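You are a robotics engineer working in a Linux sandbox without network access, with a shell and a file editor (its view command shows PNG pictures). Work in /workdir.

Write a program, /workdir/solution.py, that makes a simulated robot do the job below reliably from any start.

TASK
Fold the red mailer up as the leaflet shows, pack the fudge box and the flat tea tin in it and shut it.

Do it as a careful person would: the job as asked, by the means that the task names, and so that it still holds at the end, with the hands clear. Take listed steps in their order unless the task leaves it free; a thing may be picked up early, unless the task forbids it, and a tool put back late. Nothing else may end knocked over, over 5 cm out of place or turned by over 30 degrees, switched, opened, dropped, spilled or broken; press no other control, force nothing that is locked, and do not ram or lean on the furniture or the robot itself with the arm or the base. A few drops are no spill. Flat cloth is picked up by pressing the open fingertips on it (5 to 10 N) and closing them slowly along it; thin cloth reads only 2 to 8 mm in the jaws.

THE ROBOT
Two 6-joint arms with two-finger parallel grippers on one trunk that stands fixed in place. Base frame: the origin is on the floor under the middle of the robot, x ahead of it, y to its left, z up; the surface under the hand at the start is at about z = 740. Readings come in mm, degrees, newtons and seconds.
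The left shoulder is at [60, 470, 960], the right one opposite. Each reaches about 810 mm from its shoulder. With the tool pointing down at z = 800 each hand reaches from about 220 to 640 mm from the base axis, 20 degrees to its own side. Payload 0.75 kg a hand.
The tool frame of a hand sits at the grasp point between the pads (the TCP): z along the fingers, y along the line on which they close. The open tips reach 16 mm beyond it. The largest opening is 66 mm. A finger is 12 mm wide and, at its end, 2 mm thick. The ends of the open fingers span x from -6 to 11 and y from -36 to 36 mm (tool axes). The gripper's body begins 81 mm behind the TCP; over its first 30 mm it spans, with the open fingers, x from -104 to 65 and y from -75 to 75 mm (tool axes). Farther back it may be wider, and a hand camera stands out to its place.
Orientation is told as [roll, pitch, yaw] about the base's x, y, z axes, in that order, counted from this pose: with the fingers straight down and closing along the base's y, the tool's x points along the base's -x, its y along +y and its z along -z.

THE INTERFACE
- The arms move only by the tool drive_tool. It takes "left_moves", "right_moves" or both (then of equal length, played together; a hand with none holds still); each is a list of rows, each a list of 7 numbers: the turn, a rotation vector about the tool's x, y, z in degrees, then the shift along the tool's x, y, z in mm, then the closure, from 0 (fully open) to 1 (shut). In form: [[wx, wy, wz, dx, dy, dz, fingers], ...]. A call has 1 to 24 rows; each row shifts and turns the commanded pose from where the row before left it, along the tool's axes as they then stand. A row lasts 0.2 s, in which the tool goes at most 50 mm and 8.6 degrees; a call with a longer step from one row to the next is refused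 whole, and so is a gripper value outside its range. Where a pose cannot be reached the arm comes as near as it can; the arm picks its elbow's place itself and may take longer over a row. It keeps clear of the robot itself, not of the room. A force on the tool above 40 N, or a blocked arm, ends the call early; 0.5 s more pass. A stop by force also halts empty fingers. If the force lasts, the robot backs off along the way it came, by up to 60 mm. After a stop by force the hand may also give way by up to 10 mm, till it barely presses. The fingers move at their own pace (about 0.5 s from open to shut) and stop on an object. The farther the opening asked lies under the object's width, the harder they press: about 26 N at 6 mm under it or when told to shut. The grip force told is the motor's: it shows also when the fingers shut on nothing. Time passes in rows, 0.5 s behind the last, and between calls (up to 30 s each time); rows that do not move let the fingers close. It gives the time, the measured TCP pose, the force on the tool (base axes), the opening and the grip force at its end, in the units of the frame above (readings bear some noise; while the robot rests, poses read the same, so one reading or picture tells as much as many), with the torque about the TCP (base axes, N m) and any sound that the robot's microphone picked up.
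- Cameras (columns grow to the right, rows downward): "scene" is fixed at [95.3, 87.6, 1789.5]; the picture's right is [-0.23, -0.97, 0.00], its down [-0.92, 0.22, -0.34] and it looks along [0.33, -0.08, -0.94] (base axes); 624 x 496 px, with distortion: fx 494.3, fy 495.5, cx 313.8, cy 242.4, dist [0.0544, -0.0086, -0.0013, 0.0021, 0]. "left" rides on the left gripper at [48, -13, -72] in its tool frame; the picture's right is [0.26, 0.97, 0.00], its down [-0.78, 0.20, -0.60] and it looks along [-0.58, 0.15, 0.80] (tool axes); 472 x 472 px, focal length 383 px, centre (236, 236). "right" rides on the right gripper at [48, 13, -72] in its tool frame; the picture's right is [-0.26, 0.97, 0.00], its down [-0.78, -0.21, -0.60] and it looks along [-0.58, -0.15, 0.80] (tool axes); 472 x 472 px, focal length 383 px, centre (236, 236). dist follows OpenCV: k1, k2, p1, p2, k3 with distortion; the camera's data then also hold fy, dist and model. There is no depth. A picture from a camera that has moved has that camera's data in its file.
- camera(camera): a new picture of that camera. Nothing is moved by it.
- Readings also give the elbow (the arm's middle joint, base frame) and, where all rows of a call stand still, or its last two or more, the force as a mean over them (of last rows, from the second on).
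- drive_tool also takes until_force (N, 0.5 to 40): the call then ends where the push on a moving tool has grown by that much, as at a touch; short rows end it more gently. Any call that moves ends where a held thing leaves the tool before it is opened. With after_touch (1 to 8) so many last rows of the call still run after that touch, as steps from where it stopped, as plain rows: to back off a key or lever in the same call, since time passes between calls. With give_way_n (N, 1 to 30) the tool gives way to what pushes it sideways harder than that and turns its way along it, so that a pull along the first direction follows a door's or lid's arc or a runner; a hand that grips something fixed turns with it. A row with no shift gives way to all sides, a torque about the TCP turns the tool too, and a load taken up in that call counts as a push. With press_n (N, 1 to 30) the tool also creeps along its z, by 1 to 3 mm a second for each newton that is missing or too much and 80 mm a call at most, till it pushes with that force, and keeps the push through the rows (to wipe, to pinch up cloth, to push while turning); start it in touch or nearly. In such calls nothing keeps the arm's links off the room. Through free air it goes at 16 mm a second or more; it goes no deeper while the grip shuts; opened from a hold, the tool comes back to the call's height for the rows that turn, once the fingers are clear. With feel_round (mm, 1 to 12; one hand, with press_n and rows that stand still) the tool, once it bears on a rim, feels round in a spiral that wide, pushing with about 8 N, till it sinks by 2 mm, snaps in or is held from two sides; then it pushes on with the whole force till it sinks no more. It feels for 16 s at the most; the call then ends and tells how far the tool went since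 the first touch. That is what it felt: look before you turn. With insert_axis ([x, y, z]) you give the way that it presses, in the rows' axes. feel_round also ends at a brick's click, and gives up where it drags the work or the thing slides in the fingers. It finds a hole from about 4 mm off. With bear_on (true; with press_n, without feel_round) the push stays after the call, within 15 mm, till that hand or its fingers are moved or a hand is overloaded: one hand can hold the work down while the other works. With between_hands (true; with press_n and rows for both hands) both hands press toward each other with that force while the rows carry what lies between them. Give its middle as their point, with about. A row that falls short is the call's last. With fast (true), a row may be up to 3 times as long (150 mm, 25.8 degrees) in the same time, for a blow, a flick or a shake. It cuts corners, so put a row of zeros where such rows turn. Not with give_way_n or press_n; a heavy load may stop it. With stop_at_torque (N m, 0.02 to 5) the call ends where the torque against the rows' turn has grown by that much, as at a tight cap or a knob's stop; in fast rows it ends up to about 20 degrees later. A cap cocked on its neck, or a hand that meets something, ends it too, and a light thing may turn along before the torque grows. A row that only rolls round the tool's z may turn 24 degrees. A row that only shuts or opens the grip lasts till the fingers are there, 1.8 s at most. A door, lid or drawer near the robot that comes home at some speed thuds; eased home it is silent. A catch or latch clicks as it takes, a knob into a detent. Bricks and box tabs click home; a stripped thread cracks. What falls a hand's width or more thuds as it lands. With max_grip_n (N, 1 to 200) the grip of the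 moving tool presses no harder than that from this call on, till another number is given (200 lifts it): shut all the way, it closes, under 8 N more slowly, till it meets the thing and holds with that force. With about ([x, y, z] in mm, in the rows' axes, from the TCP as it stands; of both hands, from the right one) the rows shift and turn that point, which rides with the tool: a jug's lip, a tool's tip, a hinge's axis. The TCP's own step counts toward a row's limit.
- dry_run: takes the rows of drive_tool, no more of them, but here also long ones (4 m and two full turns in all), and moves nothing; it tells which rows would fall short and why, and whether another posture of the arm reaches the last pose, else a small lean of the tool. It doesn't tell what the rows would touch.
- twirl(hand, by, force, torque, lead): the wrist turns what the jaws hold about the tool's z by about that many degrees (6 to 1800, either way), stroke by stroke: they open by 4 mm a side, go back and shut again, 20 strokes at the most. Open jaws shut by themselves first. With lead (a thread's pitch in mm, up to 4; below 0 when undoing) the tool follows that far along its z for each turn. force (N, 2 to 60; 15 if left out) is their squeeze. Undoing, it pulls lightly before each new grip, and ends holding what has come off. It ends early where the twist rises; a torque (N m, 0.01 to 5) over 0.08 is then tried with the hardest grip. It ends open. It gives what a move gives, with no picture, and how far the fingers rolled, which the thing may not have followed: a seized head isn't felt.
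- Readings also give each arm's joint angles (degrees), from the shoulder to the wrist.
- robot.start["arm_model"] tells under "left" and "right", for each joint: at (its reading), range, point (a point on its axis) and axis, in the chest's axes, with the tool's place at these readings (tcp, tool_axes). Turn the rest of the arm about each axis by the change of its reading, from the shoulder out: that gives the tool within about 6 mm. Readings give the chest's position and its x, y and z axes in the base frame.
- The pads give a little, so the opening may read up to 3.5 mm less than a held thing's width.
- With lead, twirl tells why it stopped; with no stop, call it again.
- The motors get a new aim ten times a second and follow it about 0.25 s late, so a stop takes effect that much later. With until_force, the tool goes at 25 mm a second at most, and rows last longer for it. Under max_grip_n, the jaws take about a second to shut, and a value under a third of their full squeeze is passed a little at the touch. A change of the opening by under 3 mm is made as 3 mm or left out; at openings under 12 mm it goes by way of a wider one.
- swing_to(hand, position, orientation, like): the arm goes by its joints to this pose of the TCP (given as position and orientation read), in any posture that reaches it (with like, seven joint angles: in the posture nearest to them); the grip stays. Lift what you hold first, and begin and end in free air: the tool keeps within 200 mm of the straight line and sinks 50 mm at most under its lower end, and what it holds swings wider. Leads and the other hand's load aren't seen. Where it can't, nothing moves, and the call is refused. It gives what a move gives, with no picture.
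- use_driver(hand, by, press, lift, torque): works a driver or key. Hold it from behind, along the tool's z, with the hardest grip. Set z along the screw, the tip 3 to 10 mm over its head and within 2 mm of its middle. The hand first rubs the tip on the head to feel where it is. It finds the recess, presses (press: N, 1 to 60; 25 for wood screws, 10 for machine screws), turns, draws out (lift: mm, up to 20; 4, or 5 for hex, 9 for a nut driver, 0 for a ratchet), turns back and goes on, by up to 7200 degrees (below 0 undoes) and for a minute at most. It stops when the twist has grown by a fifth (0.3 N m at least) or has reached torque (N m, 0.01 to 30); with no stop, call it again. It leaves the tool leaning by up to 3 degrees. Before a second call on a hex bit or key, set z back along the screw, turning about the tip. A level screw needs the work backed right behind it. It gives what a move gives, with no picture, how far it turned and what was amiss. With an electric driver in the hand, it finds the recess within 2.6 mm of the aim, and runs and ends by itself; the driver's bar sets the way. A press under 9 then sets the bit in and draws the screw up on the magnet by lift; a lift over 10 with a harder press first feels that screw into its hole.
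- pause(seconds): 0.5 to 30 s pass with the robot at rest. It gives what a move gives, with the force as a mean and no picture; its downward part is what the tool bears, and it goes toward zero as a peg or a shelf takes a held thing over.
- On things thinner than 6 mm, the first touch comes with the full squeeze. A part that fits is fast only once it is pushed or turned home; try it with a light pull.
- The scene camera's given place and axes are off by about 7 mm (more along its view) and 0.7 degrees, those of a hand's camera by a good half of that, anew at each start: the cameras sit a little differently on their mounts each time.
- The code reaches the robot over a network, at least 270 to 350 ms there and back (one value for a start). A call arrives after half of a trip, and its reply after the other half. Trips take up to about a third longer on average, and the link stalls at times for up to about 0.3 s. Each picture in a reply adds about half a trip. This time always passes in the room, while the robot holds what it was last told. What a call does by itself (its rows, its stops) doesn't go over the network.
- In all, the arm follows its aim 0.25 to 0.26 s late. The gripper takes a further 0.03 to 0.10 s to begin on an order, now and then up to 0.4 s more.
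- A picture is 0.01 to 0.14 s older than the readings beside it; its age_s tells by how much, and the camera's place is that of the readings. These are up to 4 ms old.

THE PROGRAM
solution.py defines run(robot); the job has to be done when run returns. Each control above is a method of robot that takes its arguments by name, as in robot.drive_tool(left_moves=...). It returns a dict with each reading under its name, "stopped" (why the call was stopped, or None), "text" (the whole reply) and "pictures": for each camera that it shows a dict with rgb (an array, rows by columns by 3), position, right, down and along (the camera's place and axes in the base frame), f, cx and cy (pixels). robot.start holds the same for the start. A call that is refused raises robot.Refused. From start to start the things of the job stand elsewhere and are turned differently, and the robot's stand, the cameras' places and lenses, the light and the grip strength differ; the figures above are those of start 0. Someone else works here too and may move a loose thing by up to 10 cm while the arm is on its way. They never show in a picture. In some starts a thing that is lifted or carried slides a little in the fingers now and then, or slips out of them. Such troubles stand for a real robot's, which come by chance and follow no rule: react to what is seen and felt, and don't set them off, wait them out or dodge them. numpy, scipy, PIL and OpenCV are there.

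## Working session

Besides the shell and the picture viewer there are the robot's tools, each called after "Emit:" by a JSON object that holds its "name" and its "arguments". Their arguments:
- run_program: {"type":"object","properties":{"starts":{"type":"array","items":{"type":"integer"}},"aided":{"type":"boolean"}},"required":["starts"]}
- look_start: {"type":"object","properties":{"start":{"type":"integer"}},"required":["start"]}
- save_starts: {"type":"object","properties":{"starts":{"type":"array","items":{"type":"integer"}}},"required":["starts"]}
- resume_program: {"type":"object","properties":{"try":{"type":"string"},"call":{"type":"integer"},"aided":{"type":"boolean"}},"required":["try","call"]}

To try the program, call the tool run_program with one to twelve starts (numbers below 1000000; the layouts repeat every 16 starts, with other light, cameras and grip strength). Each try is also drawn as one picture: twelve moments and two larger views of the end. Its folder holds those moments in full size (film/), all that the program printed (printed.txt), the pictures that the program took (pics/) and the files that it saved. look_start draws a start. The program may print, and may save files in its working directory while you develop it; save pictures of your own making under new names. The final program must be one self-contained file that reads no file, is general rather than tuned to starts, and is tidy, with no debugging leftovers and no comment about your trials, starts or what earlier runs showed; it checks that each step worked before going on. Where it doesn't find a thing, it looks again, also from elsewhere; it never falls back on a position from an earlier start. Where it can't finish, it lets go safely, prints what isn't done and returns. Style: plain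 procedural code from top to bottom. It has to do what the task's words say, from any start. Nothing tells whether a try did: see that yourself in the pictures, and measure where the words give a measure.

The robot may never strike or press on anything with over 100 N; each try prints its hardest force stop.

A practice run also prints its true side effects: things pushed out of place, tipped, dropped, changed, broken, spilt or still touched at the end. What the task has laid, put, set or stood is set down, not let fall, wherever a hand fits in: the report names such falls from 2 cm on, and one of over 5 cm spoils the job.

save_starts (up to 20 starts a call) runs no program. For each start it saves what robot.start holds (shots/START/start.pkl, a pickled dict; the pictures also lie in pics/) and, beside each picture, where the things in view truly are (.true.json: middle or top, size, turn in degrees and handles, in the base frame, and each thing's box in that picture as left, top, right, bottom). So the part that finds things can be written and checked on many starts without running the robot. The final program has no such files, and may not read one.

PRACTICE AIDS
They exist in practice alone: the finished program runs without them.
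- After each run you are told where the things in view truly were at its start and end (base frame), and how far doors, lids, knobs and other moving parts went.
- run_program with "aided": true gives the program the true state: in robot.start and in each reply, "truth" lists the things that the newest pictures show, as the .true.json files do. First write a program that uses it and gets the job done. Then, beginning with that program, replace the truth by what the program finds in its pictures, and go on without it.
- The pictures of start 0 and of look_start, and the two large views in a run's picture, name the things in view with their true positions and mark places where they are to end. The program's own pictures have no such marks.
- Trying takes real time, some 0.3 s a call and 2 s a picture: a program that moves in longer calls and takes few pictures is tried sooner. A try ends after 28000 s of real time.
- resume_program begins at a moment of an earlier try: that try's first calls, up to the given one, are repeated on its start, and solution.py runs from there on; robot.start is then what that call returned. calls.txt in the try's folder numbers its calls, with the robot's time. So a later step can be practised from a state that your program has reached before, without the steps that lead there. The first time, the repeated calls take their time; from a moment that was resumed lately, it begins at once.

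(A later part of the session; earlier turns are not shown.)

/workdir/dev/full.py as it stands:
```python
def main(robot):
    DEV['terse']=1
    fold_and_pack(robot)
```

```bash
cd /workdir; ls -l --time-style=full-iso runs/050_start{0,6,14}/printed.txt runs/050_start{0,6,14}/v0[45]*.set | awk '{print $7,$9}'; awk '/Trying again/{print; exit} {print}' runs/050_start0/printed.txt | sed 's/ tilt 0//; s/  */ /g' | cut -c1-150
```

```text
14:11:42.548977834 runs/050_start0/printed.txt
13:51:15.442882902 runs/050_start0/v041.set
13:51:37.485214772 runs/050_start0/v051.set
13:51:50.826799878 runs/050_start0/v059.set
14:11:18.775818684 runs/050_start14/printed.txt
13:51:18.500644639 runs/050_start14/v042.set
13:51:40.518434873 runs/050_start14/v052.set
13:51:50.853049388 runs/050_start14/v057.set
14:11:37.957353781 runs/050_start6/printed.txt
13:51:26.836636542 runs/050_start6/v046.set
13:51:44.426728822 runs/050_start6/v053.set
[38 81s] DONE moving the fudge box aside | box 405 -6 741 yaw 131
[42 98s] above r:[-206.4 202.3 29.6] e[-0.1 1.6 -2.4] F[-1. -1. 1.] | box 405 -6 741 yaw 131
[43 101s] around r:[-206.3 200.1 4.4] e[-0.1 0.6 -1.6] F[-0. 1. 1.] | box 405 -6 741 yaw 131
[44 102s] grip 53.0 r:[-206.2 199.8 4.3] e[-0.1 0.3 -1.7] F[0. 1. 2.] | box 405 -6 741 yaw 131
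[48 112s] aside r:[-280.5 267. 77.6] e[-1.4 1.1 1.6] F[-0. 0. -1.] | box 405 -6 741 yaw 131
[51 121s] DONE moving the flat tea tin aside | box 405 -6 741 yaw 131
[53 129s] resync l:[ 244.2 -169.2 244.3] e[ 3.1 0.9 -7.4] F[-0. -0. 0.] | box 405 -6 741 yaw 131
[55 136s] resync r:[-194.7 221.5 243.5] e[ 1.6 0.4 -8.3] F[-0. -1. 1.] | box 405 -6 741 yaw 131
[68 168s] shoved l:[ 40.7 -83.1 3.8] e[ 3.3 -3.3 0.1] F[-3. -1. 6.] r:[-18.5 149.2 5. ] e[0.3 1.3 1.3] F[ 7. 2. 10.] | box 388 62 742 yaw -172
[84 214s] shoved l:[-64.8 -32.9 4.1] e[-2. -3.9 0.3] F[-2. 6. 3.] r:[ 55.5 177.7 4.9] e[0.4 0.1 1.1] F[ 6. -3. 10.] | box 352 50 741 yaw -135
[100 257s] shoved l:[-120.7 10.7 4.2] e[-3.5 -2. 0.4] F[2. 5. 5.] r:[116.6 12.7 4.8] e[ 0.3 -0.5 1.1] F[ 1. -7. 11.] | box 339 11 741 yaw -87
[116 300s] shoved l:[-119.9 10.2 4.1] e[-2.7 -2.5 0.3] F[1. 4. 3.] r:[115.7 11.7 4.8] e[-0.6 -1.6 1. ] F[ 0. -7. 12.] | box 335 6 741 yaw -79
[128 336s] hold l:[-21.6 -6.3 4.7] e[-1.2 -2.4 -0.1] F[ 0. 1. 23.] | box 334 6 741 yaw -79
[134 350s] edge r:[132.4 -67.1 1.2] e[ 0.6 -2.1 1.2] F[12. -6. 6.] | box 334 6 741 yaw -79
[135 353s] top r:[ 90.4 -69.9 39.7] e[ 7.9 -5.2 -8.2] F[ 5. -2. 2.] | box 334 6 741 yaw -79
[145 380s] around r:[ 95.1 -95.2 8.8] e[ 2.1 -1.8 -0.3] F[ 5. -3. 6.] | Rfe=43 box 334 6 741 yaw -79
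[146 382s] grip 2.0 r:[ 92.9 -94.9 8.5] e[-0.2 -1.4 -0.6] F[ 2. -2. 5.] | Rfe=42 box 334 6 741 yaw -79
[147 386s] 60 r:[ 96. -73.3 37.6] e[ 1. -4.8 -2.6] F[-0. -1. -1.] | F=54 Rfe=27 box 333 6 741 yaw -80
[150 399s] over r:[ 96.3 -23.2 29.6] e[ 1.7 -5.4 2.5] F[ 4. -9. 21.] | F=141 Lfe=-10 Rfe=-19 box 348 7 741 yaw -86
[151 403s] back r:[100. -49.9 39.9] e[ 4.1 -3.6 -3.3] F[-0. 4. -2.] | F=98 Rbe=2 Rfe=2 Rout=2 box 342 2 745 yaw -85 tilt 2
[157 428s] resync r:[310.3 -26.3 258.6] e[3.2 0.1 6.8] F[-0. -1. -2.] | Rfe=3 box 344 3 742 yaw -84
[161 429s] DONE standing the front wall up | Rfe=3 box 344 3 742 yaw -84
[169 454s] shoved l:[-120.3 11. 4.1] e[-3.1 -1.7 0.3] F[1. 4. 3.] r:[116.3 13.1 4.5] e[-0. -0.2 0.8] F[ 2. -9. 15.] | F=78 Rfe=3 box 335 5 741 yaw -79
[181 489s] hold l:[-23.7 -6.1 4.9] e[-3.3 -2.1 0. ] F[ 1. 1. 21.] | F=78 Rfe=3 box 335 4 741 yaw -79
[187 502s] edge r:[131.8 63.1 1.8] e[-0. -1.9 1.8] F[12. -6. 7.] | F=78 Rfe=3 box 336 4 741 yaw -79
[188 506s] top r:[89.9 61.1 37.9] e[ 7.9 -3.9 -10.3] F[ 4. -4. 1.] | F=78 Rfe=3 box 336 5 741 yaw -79
[200 538s] around r:[93.2 92.8 9.3] e[ 0.2 -0.7 0.3] F[ 2. -5. 2.] | F=78 Rbe=43 box 336 4 741 yaw -79
[201 540s] grip 2.0 r:[91.7 93.2 8.8] e[-1.3 -0.3 -0.2] F[ 2. -4. 2.] | F=78 Rbe=43 box 336 4 741 yaw -79
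[202 544s] 60 r:[98.1 66.7 36.4] e[ 3.1 -1.8 -3.8] F[-1. 4. -0.] | B=51 F=78 Rbe=26 box 333 3 741 yaw -80
[205 556s] over r:[97.2 18.5 29.9] e[2.9 0.4 2.3] F[-1. 4. 9.] | B=144 F=78 Rbe=-30 Rfe=3 box 329 1 744 yaw -77 tilt 1
[206 560s] back r:[94.8 42.9 40.7] e[-1.1 -3.8 -2.5] F[ 1. -4. 7.] | B=97 F=77 Rfe=3 box 325 0 744 yaw -74 tilt 2
[216 587s] DONE standing the back wall up | Lbe=-3 Rfe=3 box 324 0 742 yaw -74
[219 605s] grip r:[ 31.5 -60.7 39.2] e[-0.5 -0.3 -2.3] F[-1. 3. 6.] | B=74 F=80 Lbe=-3 Rfe=3 box 323 0 741 yaw -74
[221 610s] carried r:[ 32.1 -59.6 110.1] e[ 0.1 0.9 -1.4] F[ 0. -0. -1.] | B=73 F=78 Rfe=3 box 375 -7 741 yaw -91
[229 634s] hold l:[-29.6 -5.3 3.5] e[-1. -2.7 -0.4] F[ 0. 2. 24.] | B=73 F=78 Lbe=-3 Rfe=3 box 375 -7 741 yaw -91
[236 653s] front 158.0 r:[ 53.5 -38.8 6.5] e[-0.5 -5.5 -3. ] F[ 2. -1. 2.] | B=73 F=67 Lbe=-3 Rfe=164 box 375 -7 741 yaw -91
[241 675s] back 158.0 r:[55.1 36.9 11.5] e[1.2 3.5 2. ] F[ 2. -3. 2.] | B=70 F=67 Lbe=-2 Rbe=163 box 375 -7 741 yaw -91
[250 698s] DONE folding the right ears in | Lbe=-2 box 374 -6 741 yaw -91
[253 710s] hold r:[31.7 -4.1 4.9] e[ 3.1 -1.5 1.1] F[ 1. 1. 27.] | B=68 F=67 Lbe=-2 box 375 -5 741 yaw -91
[260 729s] front 158.0 l:[-53.5 -38.6 8. ] e[ 0.4 -5.3 -1.5] F[-2. -1. 2.] | B=68 F=75 Lbe=-2 Lfe=168 box 375 -5 741 yaw -91
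[265 752s] back 158.0 l:[-53.4 37.7 12.5] e[0.5 4.3 3. ] F[-2. -3. 2.] | B=69 F=75 Lbe=162 box 375 -5 741 yaw -91
[274 775s] DONE folding the left ears in | box 375 -5 741 yaw -91
[277 790s] straight l:[-88.3 15.2 28.6] e[-2.1 -0.8 -1.1] F[ 3. -0. 18.] | B=93 F=75 box 377 -2 741 yaw -89
[288 821s] hold l:[-42.5 -51.3 39.3] e[-0.5 0.2 -2.2] F[-2. -0. 17.] | B=72 F=90 box 376 -3 742 yaw -91
[293 831s] edge r:[208.7 -31.1 1.6] e[ 0. -1.1 1.6] F[13. -7. 10.] | B=72 F=90 box 377 -3 742 yaw -91
[294 837s] top r:[150. -33.8 54.2] e[ 6.3 -3.8 -9.3] F[ 2. -2. 1.] | B=72 F=90 Rin=15 box 377 -3 742 yaw -90
[295 839s] prised r:[120.4 -30.3 84.1] e[ 1. -0.3 1.7] F[-2. 0. -2.] | B=72 F=90 Rin=15 box 377 -3 742 yaw -90
[301 863s] lifted r:[ 85.6 -11.5 69.4] e[ 2.3 -1.9 -5.4] F[ 3. -2. 2.] | B=71 F=91 Rin=20 Rtop=6 box 383 10 742 yaw -87
[310 889s] at r:[136.8 -24.3 54.4] e[ 0.8 -0.3 1.4] F[ 4. -1. 3.] | B=71 F=90 Rout=22 Rtop=13 box 383 7 741 yaw -88
[311 891s] roll 2 gap 17.0 r:[114. -24.2 66. ] e[ 0.5 -0.2 0. ] F[ 3. -2. 2.] | B=71 F=90 Rout=43 Rtop=12 box 383 7 741 yaw -88
[312 893s] roll 3 gap 17.0 r:[ 97.7 -24.5 71.6] e[ 0.7 -0.5 1.1] F[ 3. -2. 2.] | B=71 F=90 Rout=59 Rtop=11 box 383 7 741 yaw -88
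[313 895s] roll 4 gap 16.7 r:[ 81.8 -24.2 75.4] e[-2.2 -0.2 4.4] F[ 4. -3. 8.] | B=71 F=90 Rout=73 Rtop=12 box 383 7 741 yaw -88
[314 897s] roll 5 gap 16.0 r:[ 72.7 -24.3 74.8] e[-4.8 -0.3 8.3] F[ 4. -4. 14.] | B=72 F=90 Rbe=104 Rin=98 Rout=81 Rtop=14 box 383 7 741 yaw -88
[315 898s] roll 6 gap 15.3 r:[ 66.6 -24.2 73.9] e[-7.9 -0.2 13.9] F[-0. -2. 19.] | B=74 F=90 Rbe=120 Rin=97 Rtop=14 box 383 7 741 yaw -88
[316 900s] roll 7 gap 15.0 r:[ 64.2 -24.2 73.6] e[-10.3 -0.2 19.6] F[-2. -1. 22.] | B=76 F=90 Rbe=127 Rtop=14 box 383 7 741 yaw -88
[317 901s] roll 8 gap 15.0 r:[ 62.2 -24.3 72.3] e[-12.3 -1.8 25.3] F[ 2. -10. 28.] | B=76 F=90 Rbe=130 Rtop=17 box 383 7 741 yaw -88
[318 903s] roll 9 gap 22.4 r:[ 50. -20.4 68.9] e[-19. -2.8 35.9] F[ 3. -13. 31.] | B=77 F=89 Rbe=134 Rfe=98 Rtop=26 box 383 7 741 yaw -88
[319 905s] roll 10 gap 25.2 r:[ 39.7 -12.8 64.1] e[-25.3 -1.2 48.1] F[ 4. -15. 34.] | B=78 F=89 Rbe=136 Rfe=114 Rin=81 Rtop=30 box 383 7 741 yaw -88
[320 907s] roll 11 gap 0.0 r:[59. -9.3 59.2] e[-25.5 2.3 43.2] F[-9. -2. 21.] | B=77 F=89 Rbe=132 Rfe=104 Rtop=22 box 383 7 741 yaw -88
[321 908s] shut 0.0 r:[59.4 -9.3 59.2] e[-25.1 2.3 43.2] F[-9. -2. 22.] | B=76 F=89 Rbe=131 Rfe=98 Rtop=22 box 383 7 741 yaw -88
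[322 909s] light 0.0 20.3 r:[59.5 -9.2 59.2] e[-25. 2.4 43.2] F[-9. -2. 22.] | B=76 F=89 Rbe=130 Rtop=21 box 383 6 741 yaw -88
[323 911s] slide 0.0 20.8 r:[59.1 -8.9 59.1] e[-25.4 2. 45.1] F[ -1. -10. 34.] | B=76 F=89 Rbe=131 Rfe=111 Rtop=22 box 383 6 741 yaw -88
 !! 324 stopped in row 3 (right hand): the force on the tool passed its limit at 41 N (the readings are from after the stop); the commanded pose is no
Trying again: rolling the right side wall in, since a move was stopped (stopped in row 3 (right hand): the force on the tool passed its limit at 41 N 
```

```bash
cd /workdir; cat > dev/log.py <<'E'
"""python3 dev/log.py run from to keys : angles from the checkpoints"""
import sys,pickle,glob,re,os
from collections import defaultdict
d='/workdir/runs/'+sys.argv[1]; a,b=int(sys.argv[2]),int(sys.argv[3]); keys=sys.argv[4].split(',')
tags={}
for l in open(d+('/log.txt' if os.path.exists(d+'/log.txt') else '/printed.txt')):
    m=re.match(r'\[(\d+)[^\]]*\] (.*?)( [lr]:| \|)',l)
    if m: tags[int(m[1])]=m[2][:10]
out=[]
for n in sorted(tags):
    if a<=n<=b:
        P=pickle.load(open(f'{d}/{n}.ck','rb'))[3]; out.append(f'{n} {tags[n]}:'+','.join(f'{P.get(k,0):.0f}' for k in keys))
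print(' | '.join(out))
E
for s in 0 6 14; do echo "== $s"; python3 dev/log.py 050_start$s 60 315 F,B | tr '|' '\n' | grep -E "over|DONE|straight|hold|158" | tr '\n' '|'; echo; n=$(grep -m1 straight runs/050_start$s/printed.txt | tr -d '[' | cut -d' ' -f1); python3 dev/log.py 050_start$s $n $((n+38)) Rout,Rtop,Rin;  grep -E "lifted|prised| top " runs/050_start$s/printed.txt | sed -n 3,5p | cut -c1-140; done
```

```text
== 0
 128 hold:0,0 | 150 over:141,0 | 161 DONE stand:98,0 | 181 hold:78,0 | 205 over:78,144 | 216 DONE stand:77,97 | 229 hold:78,73 | 236 front 158.:67,73 | 241 back 158.0:67,70 | 250 DONE foldi:67,70 | 253 hold:67,68 | 260 front 158.:75,68 | 265 back 158.0:75,69 | 274 DONE foldi:75,69 | 277 straight:75,93 | 288 hold:90,72 |
277 straight:0,0,-0 | 288 hold:0,0,-0 | 293 edge:0,0,-0 | 294 top:0,0,15 | 295 prised:0,0,15 | 301 lifted:85,6,20 | 310 at:22,13,87 | 311 roll 2 gap:43,12,90 | 312 roll 3 gap:59,11,86 | 313 roll 4 gap:73,12,92 | 314 roll 5 gap:81,14,98 | 315 roll 6 gap:87,14,97
[294 837s] top r:[150.  -33.8  54.2] e[ 6.3 -3.8 -9.3] F[ 2. -2.  1.] | B=72 F=90 Rin=15 box 377 -3 742 yaw -90 tilt 0
[295 839s] prised r:[120.4 -30.3  84.1] e[ 1.  -0.3  1.7] F[-2.  0. -2.] | B=72 F=90 Rin=15 box 377 -3 742 yaw -90 tilt 0
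[301 863s] lifted r:[ 85.6 -11.5  69.4] e[ 2.3 -1.9 -5.4] F[ 3. -2.  2.] | B=71 F=91 Rin=20 Rtop=6 box 383 10 742 yaw -87 tilt 0
== 6
66 hold:0,0 | 88 over:142,0 | 98 DONE stand:99,0 | 102 hold:78,0 | 126 over:77,143 | 137 DONE stand:77,96 | 151 hold:78,72 | 158 front 158.:74,72 | 163 back 158.0:73,46 | 173 DONE foldi:73,46 | 176 hold:73,54 | 183 front 158.:75,54 | 188 back 158.0:75,68 | 197 DONE foldi:75,68 | 200 straight:75,93 | 211 hold:89,71 | 264 straight:78,93 | 275 hold:89,72 |
200 straight:0,0,-0 | 211 hold:0,0,-0 | 216 edge:0,0,-0 | 217 top:11,58,17 | 218 prised:26,51,13 | 224 lifted:83,38,9 | 233 at:51,31,7 | 234 roll 2 gap:64,30,7 | 235 roll 3 gap:78,30,7 | 236 roll 4 gap:88,30,7 | 237 roll 5 gap:90,56,10 | 238 roll 6 gap:91,67,20
[217 642s] top r:[149.5 -32.8  55.1] e[ 8.7 -2.8 -8.6] F[ 5. -3.  2.] | B=71 F=90 Rbe=75 Rin=17 Rout=11 Rtop=58 box 380 -4 741 yaw -91 tilt 
[218 644s] prised r:[119.5 -30.5  80. ] e[ 2.9 -0.5 -2.6] F[ 1. -0. -4.] | B=71 F=90 Rbe=75 Rin=13 Rout=26 Rtop=51 box 380 -4 742 yaw -91 ti
[224 668s] lifted r:[ 85.1 -10.1  72.5] e[ 1.8 -0.5 -2.4] F[ 3. -2.  2.] | B=69 F=89 Rin=9 Rtop=38 box 380 -4 742 yaw -91 tilt 0
== 14
 77 hold:0,0 | 99 over:141,0 | 109 DONE stand:99,-0 | 129 hold:77,0 | 153 over:77,144 | 164 DONE stand:77,97 | 177 hold:78,72 | 184 front 158.:75,72 | 189 back 158.0:74,51 | 199 DONE foldi:74,51 | 202 hold:74,55 | 209 front 158.:75,55 | 214 back 158.0:75,50 | 223 DONE foldi:75,50 | 227 straight:75,93 | 238 hold:90,72 | 291 straight:78,93 | 302 hold:89,72 |
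227 straight:0,1,-0 | 238 hold:0,1,-0 | 243 edge:0,0,-0 | 244 top:11,16,67 | 245 prised:24,13,58 | 251 lifted:89,7,37 | 260 at:53,5,34 | 261 roll 2 gap:68,5,33 | 262 roll 3 gap:81,5,33 | 263 roll 4 gap:90,10,37 | 264 roll 5 gap:91,39,50 | 265 roll 6 gap:90,61,59
[244 708s] top r:[149.6 -33.7  54.8] e[ 7.5 -3.7 -9. ] F[ 6. -3.  1.] | B=72 F=90 Lbe=77 Rbe=78 Rin=67 Rout=11 Rtop=16 box 382 5 742 yaw -88
[245 710s] prised r:[120.3 -31.   79.8] e[ 2.5 -1.  -2.9] F[ 1. -1. -3.] | B=72 F=90 Lbe=77 Rbe=78 Rin=58 Rout=24 Rtop=13 box 382 5 742 yaw 
[251 734s] lifted r:[ 84.7 -11.2  72.5] e[ 1.4 -1.6 -2.4] F[ 3. -1.  2.] | B=71 F=90 Lbe=77 Rin=37 Rtop=7 box 382 5 742 yaw -88 tilt 0
```

```bash
cd /workdir; wc -l src/*.py dev/harness.py dev/full.py; cat src/10_core.py
```

```text
  410 src/10_core.py
  275 src/20_blank.py
   44 src/30_model.py
  159 src/40_acts.py
   88 src/45_place.py
   59 src/50_walls.py
   51 src/55_ears.py
  129 src/60_rolls.py
  137 src/70_pack.py
  150 src/80_lid.py
   52 src/90_run.py
  116 dev/harness.py
    3 dev/full.py
 1673 total
import re
from collections import defaultdict

import cv2
import numpy as np
from scipy.ndimage import gaussian_filter, map_coordinates
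from scipy.spatial.transform import Rotation

# Lengths are in mm, angles in degrees, forces in N.

SIDE = {"left": 1, "right": -1}
OTHER = {"left": "right", "right": "left"}
TABLE = 740.0
UP = np.array([0.0, 0.0, 1.0])
STATE = {"clicks": 0, "folds": defaultdict(float), "items": {}}


class Failed(Exception):
    """A step did not work."""


# ---------------------------------------------------------------- geometry

def unit(v):
    v = np.array(v, float)
    return v / np.linalg.norm(v)


def turn(vector):
    return Rotation.from_rotvec(vector, degrees=True).as_matrix()


def turn_of(matrix):
    return Rotation.from_matrix(matrix).as_rotvec(degrees=True)


def rot_x(a):
    c, s = np.cos(np.radians(a)), np.sin(np.radians(a))
    return np.array([[1, 0, 0], [0, c, -s], [0, s, c]])


def rot_y(a):
    c, s = np.cos(np.radians(a)), np.sin(np.radians(a))
    return np.array([[c, 0, s], [0, 1, 0], [-s, 0, c]])


def rot_z(a):
    c, s = np.cos(np.radians(a)), np.sin(np.radians(a))
    return np.array([[c, -s, 0], [s, c, 0], [0, 0, 1]])


def cos(a):
    return np.cos(np.radians(a))


def sin(a):
    return np.sin(np.radians(a))


def heading(v):
    return np.degrees(np.arctan2(v[1], v[0]))


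def wrap(a, period=360):
    return (a + period / 2) % period - period / 2


def frame(z, x):
    """Tool axes with the fingers along z and the tool's x as near as can be to x."""
    z, x = unit(z), np.array(x, float)
    x = unit(x - z * (x @ z))
    return np.column_stack([x, np.cross(z, x), z])


def fit(misfit, start, spread, scales, rounds=4):
    """Least squares that heeds outliers less and less; `spread` is how far each unknown may be from `start`."""
    start, spread = np.array(start, float), np.array(spread, float)
    x, nudges = np.zeros(len(start)), np.minimum(0.02, 0.05 / spread)
    for scale in np.repeat(scales, rounds):
        r = misfit(start + x * spread)
        slopes = np.array([(misfit(start + (x + nudge) * spread) - r) / nudge.sum() for nudge in np.diag(nudges)]).T
        weighted = slopes.T / (1 + (r / scale) ** 2) / (2 * scale) ** 2
        x = x - np.linalg.solve(weighted @ slopes + np.eye(len(x)), weighted @ r + x)
    return start + x * spread


# ---------------------------------------------------------------- the arms

FLANGE = np.array([[0.0, 0, 1], [0, 1, 0], [-1, 0, 0]])
TOOL_DOWN = np.diag([-1.0, 1, -1])
LIMITS = np.array([[-175, 175], [-104, 70], [2, 178], [-175, 175], [-105, 126], [-175, 175.0]])
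FRICTION = np.array([0.16, 1.15, 0.45, 0.14, 0.17, 0.22])  # degrees that a moving joint trails its aim
STIFFNESS = np.array([2.5, 3.2, 3.2, 1.4, 2.2, 0.4])  # N m per degree
PARKED = np.array([-10.0, -10, 80, 0, 100, 0])
ALOFT = np.array([22.0, -4, 106])
WATCHING = np.r_[ALOFT, 14, 72, -82]
TIP = np.array([3.0, 0, 16])


def shoulder(hand):
    return np.array([60.0, 470 * SIDE[hand], 960])


def chain(hand, q):
    """TCP, tool axes, and a point on and the axis of each joint."""
    s, base = SIDE[hand], shoulder(hand)
    a0 = rot_z(-s * q[0])
    a1 = a0 @ rot_y(q[1])
    a2 = a1 @ rot_y(q[2] - 90)
    a3 = a2 @ rot_x(-s * q[3])
    a4 = a3 @ rot_y(q[4])
    a5 = a4 @ rot_x(-s * q[5])
    elbow = base + a1 @ [60, 0, 300]
    wrist = elbow + 300 * a2[:, 0]
    points = np.array([base, base, elbow, wrist, wrist, wrist])
    axes = np.array([-s * UP, a0[:, 1], a1[:, 1], -s * a2[:, 0], a3[:, 1], -s * a4[:, 0]])
    return wrist + 199.7 * a5[:, 0], a5 @ FLANGE, points, axes


def forward(hand, q):
    return chain(hand, q)[:2]


def inverse(hand, p, axes, near=(0, 0, 0, 0, 60, 0)):
    """Joint angles for a TCP pose, or None where it is out of reach."""
    s, flange = SIDE[hand], axes @ FLANGE.T
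    w = p - 199.7 * flange[:, 0] - shoulder(hand)
    span, upper, crook = np.linalg.norm(w), np.hypot(60, 300), np.arctan2(60, 300)
    if not 100 < span < upper + 299.5:
        return None
    at_shoulder = np.arccos((upper ** 2 + span ** 2 - 300 ** 2) / (2 * upper * span))
    at_elbow = np.arccos((upper ** 2 + 300 ** 2 - span ** 2) / (2 * upper * 300))
    lift = np.degrees(np.arctan2(np.hypot(w[0], w[1]), w[2]) - at_shoulder - crook)
    bend = np.degrees(np.pi - at_elbow + crook)
    m = (rot_z(heading(w)) @ rot_y(lift + bend - 90)).T @ flange
    found = [np.array([-s * heading(w), lift, bend, -s * heading((-k * m[2, 0], k * m[1, 0])),
                       k * np.degrees(np.arccos(np.clip(m[0, 0], -1, 1))), -s * heading((k * m[0, 2], k * m[0, 1]))])
             for k in (1, -1)]
    return min(found, key=lambda q: np.abs(q - near)[3:].sum())


def within_limits(q, margin=2):
    return q is not None and np.all(q > LIMITS[:, 0] + margin) and np.all(q < LIMITS[:, 1] - margin)


def joint_torques(hand, q, point, force):
    _, _, points, axes = chain(hand, q)
    return (np.cross((point - points) / 1000, force) * axes).sum(1)


def sag(hand, q):
    """How far the joints settle beyond their aim under the arm's weight."""
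    p, axes, points, _ = chain(hand, q)
    masses = ((0.8, 0.4 * points[0] + 0.6 * points[2]), (0.7, (points[2] + points[3]) / 2), (0.9, p - 125 * axes[:, 2]))
    out = rot_z(-SIDE[hand] * q[0])[:, 0]
    torque = sum(0.00981 * mass * (centre - points[0]) @ out for mass, centre in masses)
    return np.array([0, 1.4 + 0.22 * (torque - 7.3), 0.1, 0, 0, 0])


def read_pose(hand):
    reply = STATE["reply"]
    axes = Rotation.from_euler("xyz", reply[hand + "_orientation"], degrees=True).as_matrix() @ TOOL_DOWN
    return np.array(reply[hand + "_position"], float), axes


def read_joints(hand):
    told = np.delete(np.array(STATE["reply"][hand + "_joint angles"], float), 2)
    q = inverse(hand, *read_pose(hand), told)
    return told if q is None or np.abs(q - told).max() > 1 else (q + told) / 2


def true_joints(hand):
    return read_joints(hand) + STATE[hand]["offset"]


def true_pose(hand):
    """Where the TCP is, going by the readings and the calibration."""
    q, (p, axes) = read_joints(hand), read_pose(hand)
    p0, axes0 = forward(hand, q)
    p1, axes1 = forward(hand, q + STATE[hand]["offset"])
    return p + p1 - p0, axes1


def true_point(hand, point=TIP):
    p, axes = true_pose(hand)
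    return p + axes @ point


def wanted_pose(hand):
    return forward(hand, STATE[hand]["want"])


def opening(hand):
    return STATE["reply"][hand + "_grip_width"]


def lag(hand):
    """How far the fingertips are from where they are wanted."""
    p, axes = wanted_pose(hand)
    return true_point(hand) - p - axes @ TIP


def force_on(hand):
    reply = STATE["reply"]
    return np.array(reply.get(hand + "_mean force", reply[hand + "_wrist_force"]), float)


def start_from_here(hand):
    """After a stop the robot holds both arms where they are."""
    arm = STATE[hand]
    arm.update(want=true_joints(hand), way=np.zeros(6), trim=np.zeros(6), push=np.zeros(3))
    arm["aim"] = aim_for(hand)


def aim_for(hand):
    """The pose to command so that the soft joints come to the wanted angles and give the wanted push."""
    arm = STATE[hand]
    q = arm["want"]
    p, axes = forward(hand, q)
    load = joint_torques(hand, q, p + axes @ TIP, arm["push"]) / STIFFNESS
    aim = q - arm["offset"] - sag(hand, q) + FRICTION * arm["way"] + arm["trim"] + load
    return forward(hand, np.clip(aim, LIMITS[:, 0] + 1, LIMITS[:, 1] - 1))


def send(robot, aims, **options):
    """Plays lists of (position, axes, closure), one list for each hand; returns how many rows were left by a stop."""
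    count = len(next(iter(aims.values())))
    for first in range(0, count, 24):
        moves = {}
        for hand, poses in aims.items():
            p, axes = STATE[hand]["aim"]
            moves[hand + "_moves"] = []
            for p1, axes1, closure in poses[first:first + 24]:
                row = [*turn_of(axes.T @ axes1), *axes.T @ (p1 - p), closure]
                moves[hand + "_moves"].append([float(v) for v in row])
                p, axes = p1, axes1
            STATE[hand]["aim"] = p, axes
        STATE["reply"] = robot.drive_tool(**moves, **options)
        STATE["clicks"] += "click" in str(STATE["reply"].get("heard"))
        if STATE["reply"]["stopped"]:
            for hand in SIDE:
                start_from_here(hand)
            row = re.search(r"row (\d+)", STATE["reply"]["stopped"])
            return max(count - first - (int(row.group(1)) if row else 1) + 1, 1)
    return 0


def limit_grip(robot, hand, force=200):
    send(robot, {hand: [(*STATE[hand]["aim"], 1 - STATE[hand]["gap"] / 66)]}, max_grip_n=force)


def aim_rows(paths, rest):
    """The poses to command for joint paths, and for each the step of the paths that it belongs to."""
    aims, steps = {hand: [] for hand in paths}, []

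    def add_row(step):
        new = {hand: aim_for(hand) for hand in paths}
        old = {hand: aims[hand][-1][:2] if aims[hand] else STATE[hand]["aim"] for hand in paths}
        turns = {hand: turn_of(old[hand][1].T @ new[hand][1]) for hand in paths}
        parts = int(max(max(np.linalg.norm(new[h][0] - old[h][0]) / 48, np.linalg.norm(turns[h]) / 8.4) for h in paths)) + 1
        steps.extend([step] * parts)
        for hand in paths:
            for k in np.arange(1, parts + 1) / parts:
                aims[hand].append((old[hand][0] + k * (new[hand][0] - old[hand][0]), old[hand][1] @ turn(k * turns[hand]),
                                   float(np.clip(1 - STATE[hand]["gap"] / 66, 0, 1))))

    for i in range(max(len(path) for path in paths.values()) + rest):
        now = {hand: path[min(i, len(path) - 1)] for hand, path in paths.items()}
        reverses = False
        for hand, (q, _, _) in now.items():
            arm = STATE[hand]
            way = np.clip(arm["way"] + (q - arm["want"]) / 0.06, -1, 1)
            reverses |= np.any((np.abs(way - arm["way"]) * FRICTION > 0.8) & (np.abs(q - arm["want"]) > 0.15))
            arm["way"] = way
        if reverses:
            add_row(i)
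        for hand, (q, gap, push) in now.items():
            STATE[hand].update(want=q, gap=gap, push=push)
        add_row(i)
    return aims, steps


def follow(robot, paths, rest=1, carrying=False):
    """Plays lists of (true joint angles, opening, push), one list for each hand.

    Card that slides between the fingers counts to the robot as lost: that ends the move only while `carrying`."""
    for _ in range(6):
        holding = {hand: [(STATE[hand]["want"], STATE[hand]["gap"], STATE[hand]["push"])] for hand in SIDE
                   if hand not in paths and STATE[hand]["push"].any()}
        aims, steps = aim_rows(paths, rest)
        left = send(robot, aims)
        if not left:
            return
        if carrying or "held thing" not in STATE["reply"]["stopped"]:
            break
        paths = {hand: path[min(max(steps[-left] - 1, 0), len(path) - 1):] for hand, path in paths.items()}
        paths.update(holding)
        for hand, path in paths.items():
            STATE[hand]["gap"] = path[0][1]
    raise Failed(f"a move was stopped ({STATE['reply']['stopped']})")


def station(point, axes, at=TIP, gap=None, push=(0, 0, 0)):
    """A pose on the way: the tool's point `at` lies on `point`; the opening and push are those on arrival."""
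    return dict(point=np.array(point, float), axes=axes, at=np.array(at, float), gap=gap, push=np.array(push, float))


def plan(routes, step=6.0, swing=6.0):
    """Joint paths through lists of stations; the hands pass their n-th stations together."""
    paths = {hand: [] for hand in routes}
    now = {hand: (STATE[hand]["want"], STATE[hand]["gap"], STATE[hand]["push"]) for hand in routes}
    for i in range(max(len(route) for route in routes.values())):
        legs, rows = {}, 1
        for hand, route in routes.items():
            goal = route[min(i, len(route) - 1)]
            p, axes = forward(hand, now[hand][0])
            start, vector = p + axes @ goal["at"], turn_of(axes.T @ goal["axes"])
            gap = now[hand][1] if goal["gap"] is None else goal["gap"]
            legs[hand] = goal, start, axes, vector, gap
            rows = max(rows, np.linalg.norm(goal["point"] - start) / step, np.linalg.norm(vector) / swing,
                       abs(gap - now[hand][1]) / (4 * step), np.linalg.norm(goal["push"] - now[hand][2]) / 5)
        rows = int(np.ceil(rows - 0.01))
        for hand, (goal, start, axes, vector, gap) in legs.items():
            q, gap0, push0 = now[hand]
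            for k in np.arange(1, rows + 1) / rows:
                turned = axes @ turn(k * vector)
                point = start + k * (goal["point"] - start)
                q = inverse(hand, point - turned @ goal["at"], turned, q)
                if not within_limits(q, -3):
                    raise Failed(f"the {hand} arm cannot reach {np.round(point)}")
                paths[hand].append((q, gap0 + k * (gap - gap0), push0 + k * (goal["push"] - push0)))
            now[hand] = paths[hand][-1]
    return paths


def move(robot, routes, step=6.0, swing=6.0, rest=1, carrying=False):
    follow(robot, plan(routes, step, swing), rest, carrying)


def squeeze(robot, hand, gap):
    """Opens or shuts the jaws where they are, and gives the opening that they come to."""
    follow(robot, {hand: [(STATE[hand]["want"], gap, STATE[hand]["push"])]}, rest=3)
    return opening(hand)


def settle(robot, hands, within=1.0, tries=3):
    """Trims the aim of free hands until their fingertips are where they are wanted."""
    for _ in range(tries):
        paths = {}
        for hand in hands:
            arm = STATE[hand]
            p, axes = wanted_pose(hand)
            if np.linalg.norm(true_point(hand) - p - axes @ TIP) > within:
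                error = arm["want"] - true_joints(hand)
                moves = np.abs(error) > [0.05, 0.08, 0.1, 0.15, 0.15, 0.3]
                arm["way"] = np.where(moves, np.sign(error), arm["way"])
                arm["trim"] = np.clip(arm["trim"] + np.where(moves, 0.8 * error, 0), -1, 1)
                paths[hand] = [(arm["want"], arm["gap"], arm["push"])]
        if not paths:
            return
        follow(robot, paths)


def joint_line(hand, q0, q1, step=40.0):
    count = 1
    while True:
        line = [q0 + (q1 - q0) * k / count for k in range(count + 1)]
        poses = [forward(hand, q) for q in line]
        if all(np.linalg.norm(a[0] - b[0]) < step and np.linalg.norm(turn_of(a[1].T @ b[1])) < 7.5
               for a, b in zip(poses, poses[1:])):
            return line[1:]
        count += max(1, count // 4)


def swing_joints(robot, goals, gap=None, step=40.0, rest=2):
    """Takes hands through free air, by their joints, through lists of joint angles."""
    paths = {}
    for hand, postures in goals.items():
        line = [STATE[hand]["want"]]
        for q in postures:
            line += joint_line(hand, line[-1], q, step)
        line.insert(-1, 0.3 * line[-2] + 0.7 * line[-1])
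        paths[hand] = [(q, STATE[hand]["gap"] if gap is None else gap, np.zeros(3)) for q in line[1:]]
        STATE[hand]["trim"] = 0.5 * STATE[hand]["trim"]
    follow(robot, paths, rest)


def swing_to(robot, hand, q):
    """Lets the robot itself bring a free hand to a posture; its aim is known afterwards."""
    STATE[hand].update(want=q, way=np.zeros(6), trim=np.zeros(6), push=np.zeros(3))
    p, axes = aim_for(hand)
    angles = Rotation.from_matrix(axes @ TOOL_DOWN).as_euler("xyz", degrees=True)
    STATE["reply"] = robot.swing_to(hand=hand, position=p.tolist(), orientation=angles.tolist(),
                                    like=np.insert(q, 2, 0).tolist())
    STATE[hand]["aim"] = p, axes
    if STATE["reply"]["stopped"]:
        for hand in SIDE:
            start_from_here(hand)


def take_arms(robot):
    """Parks both arms, out of the scene camera's way, at a known aim."""
    STATE["reply"] = robot.start
    for hand in SIDE:
        p, axes = read_pose(hand)
        picture = robot.start["pictures"][hand]
        STATE[hand] = dict(offset=np.zeros(6), gap=66.0, lens=axes.T @ (picture["position"] - p),
                           view=axes.T @ camera_axes(picture))
    for hand in SIDE:
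        swing_to(robot, hand, PARKED)
```

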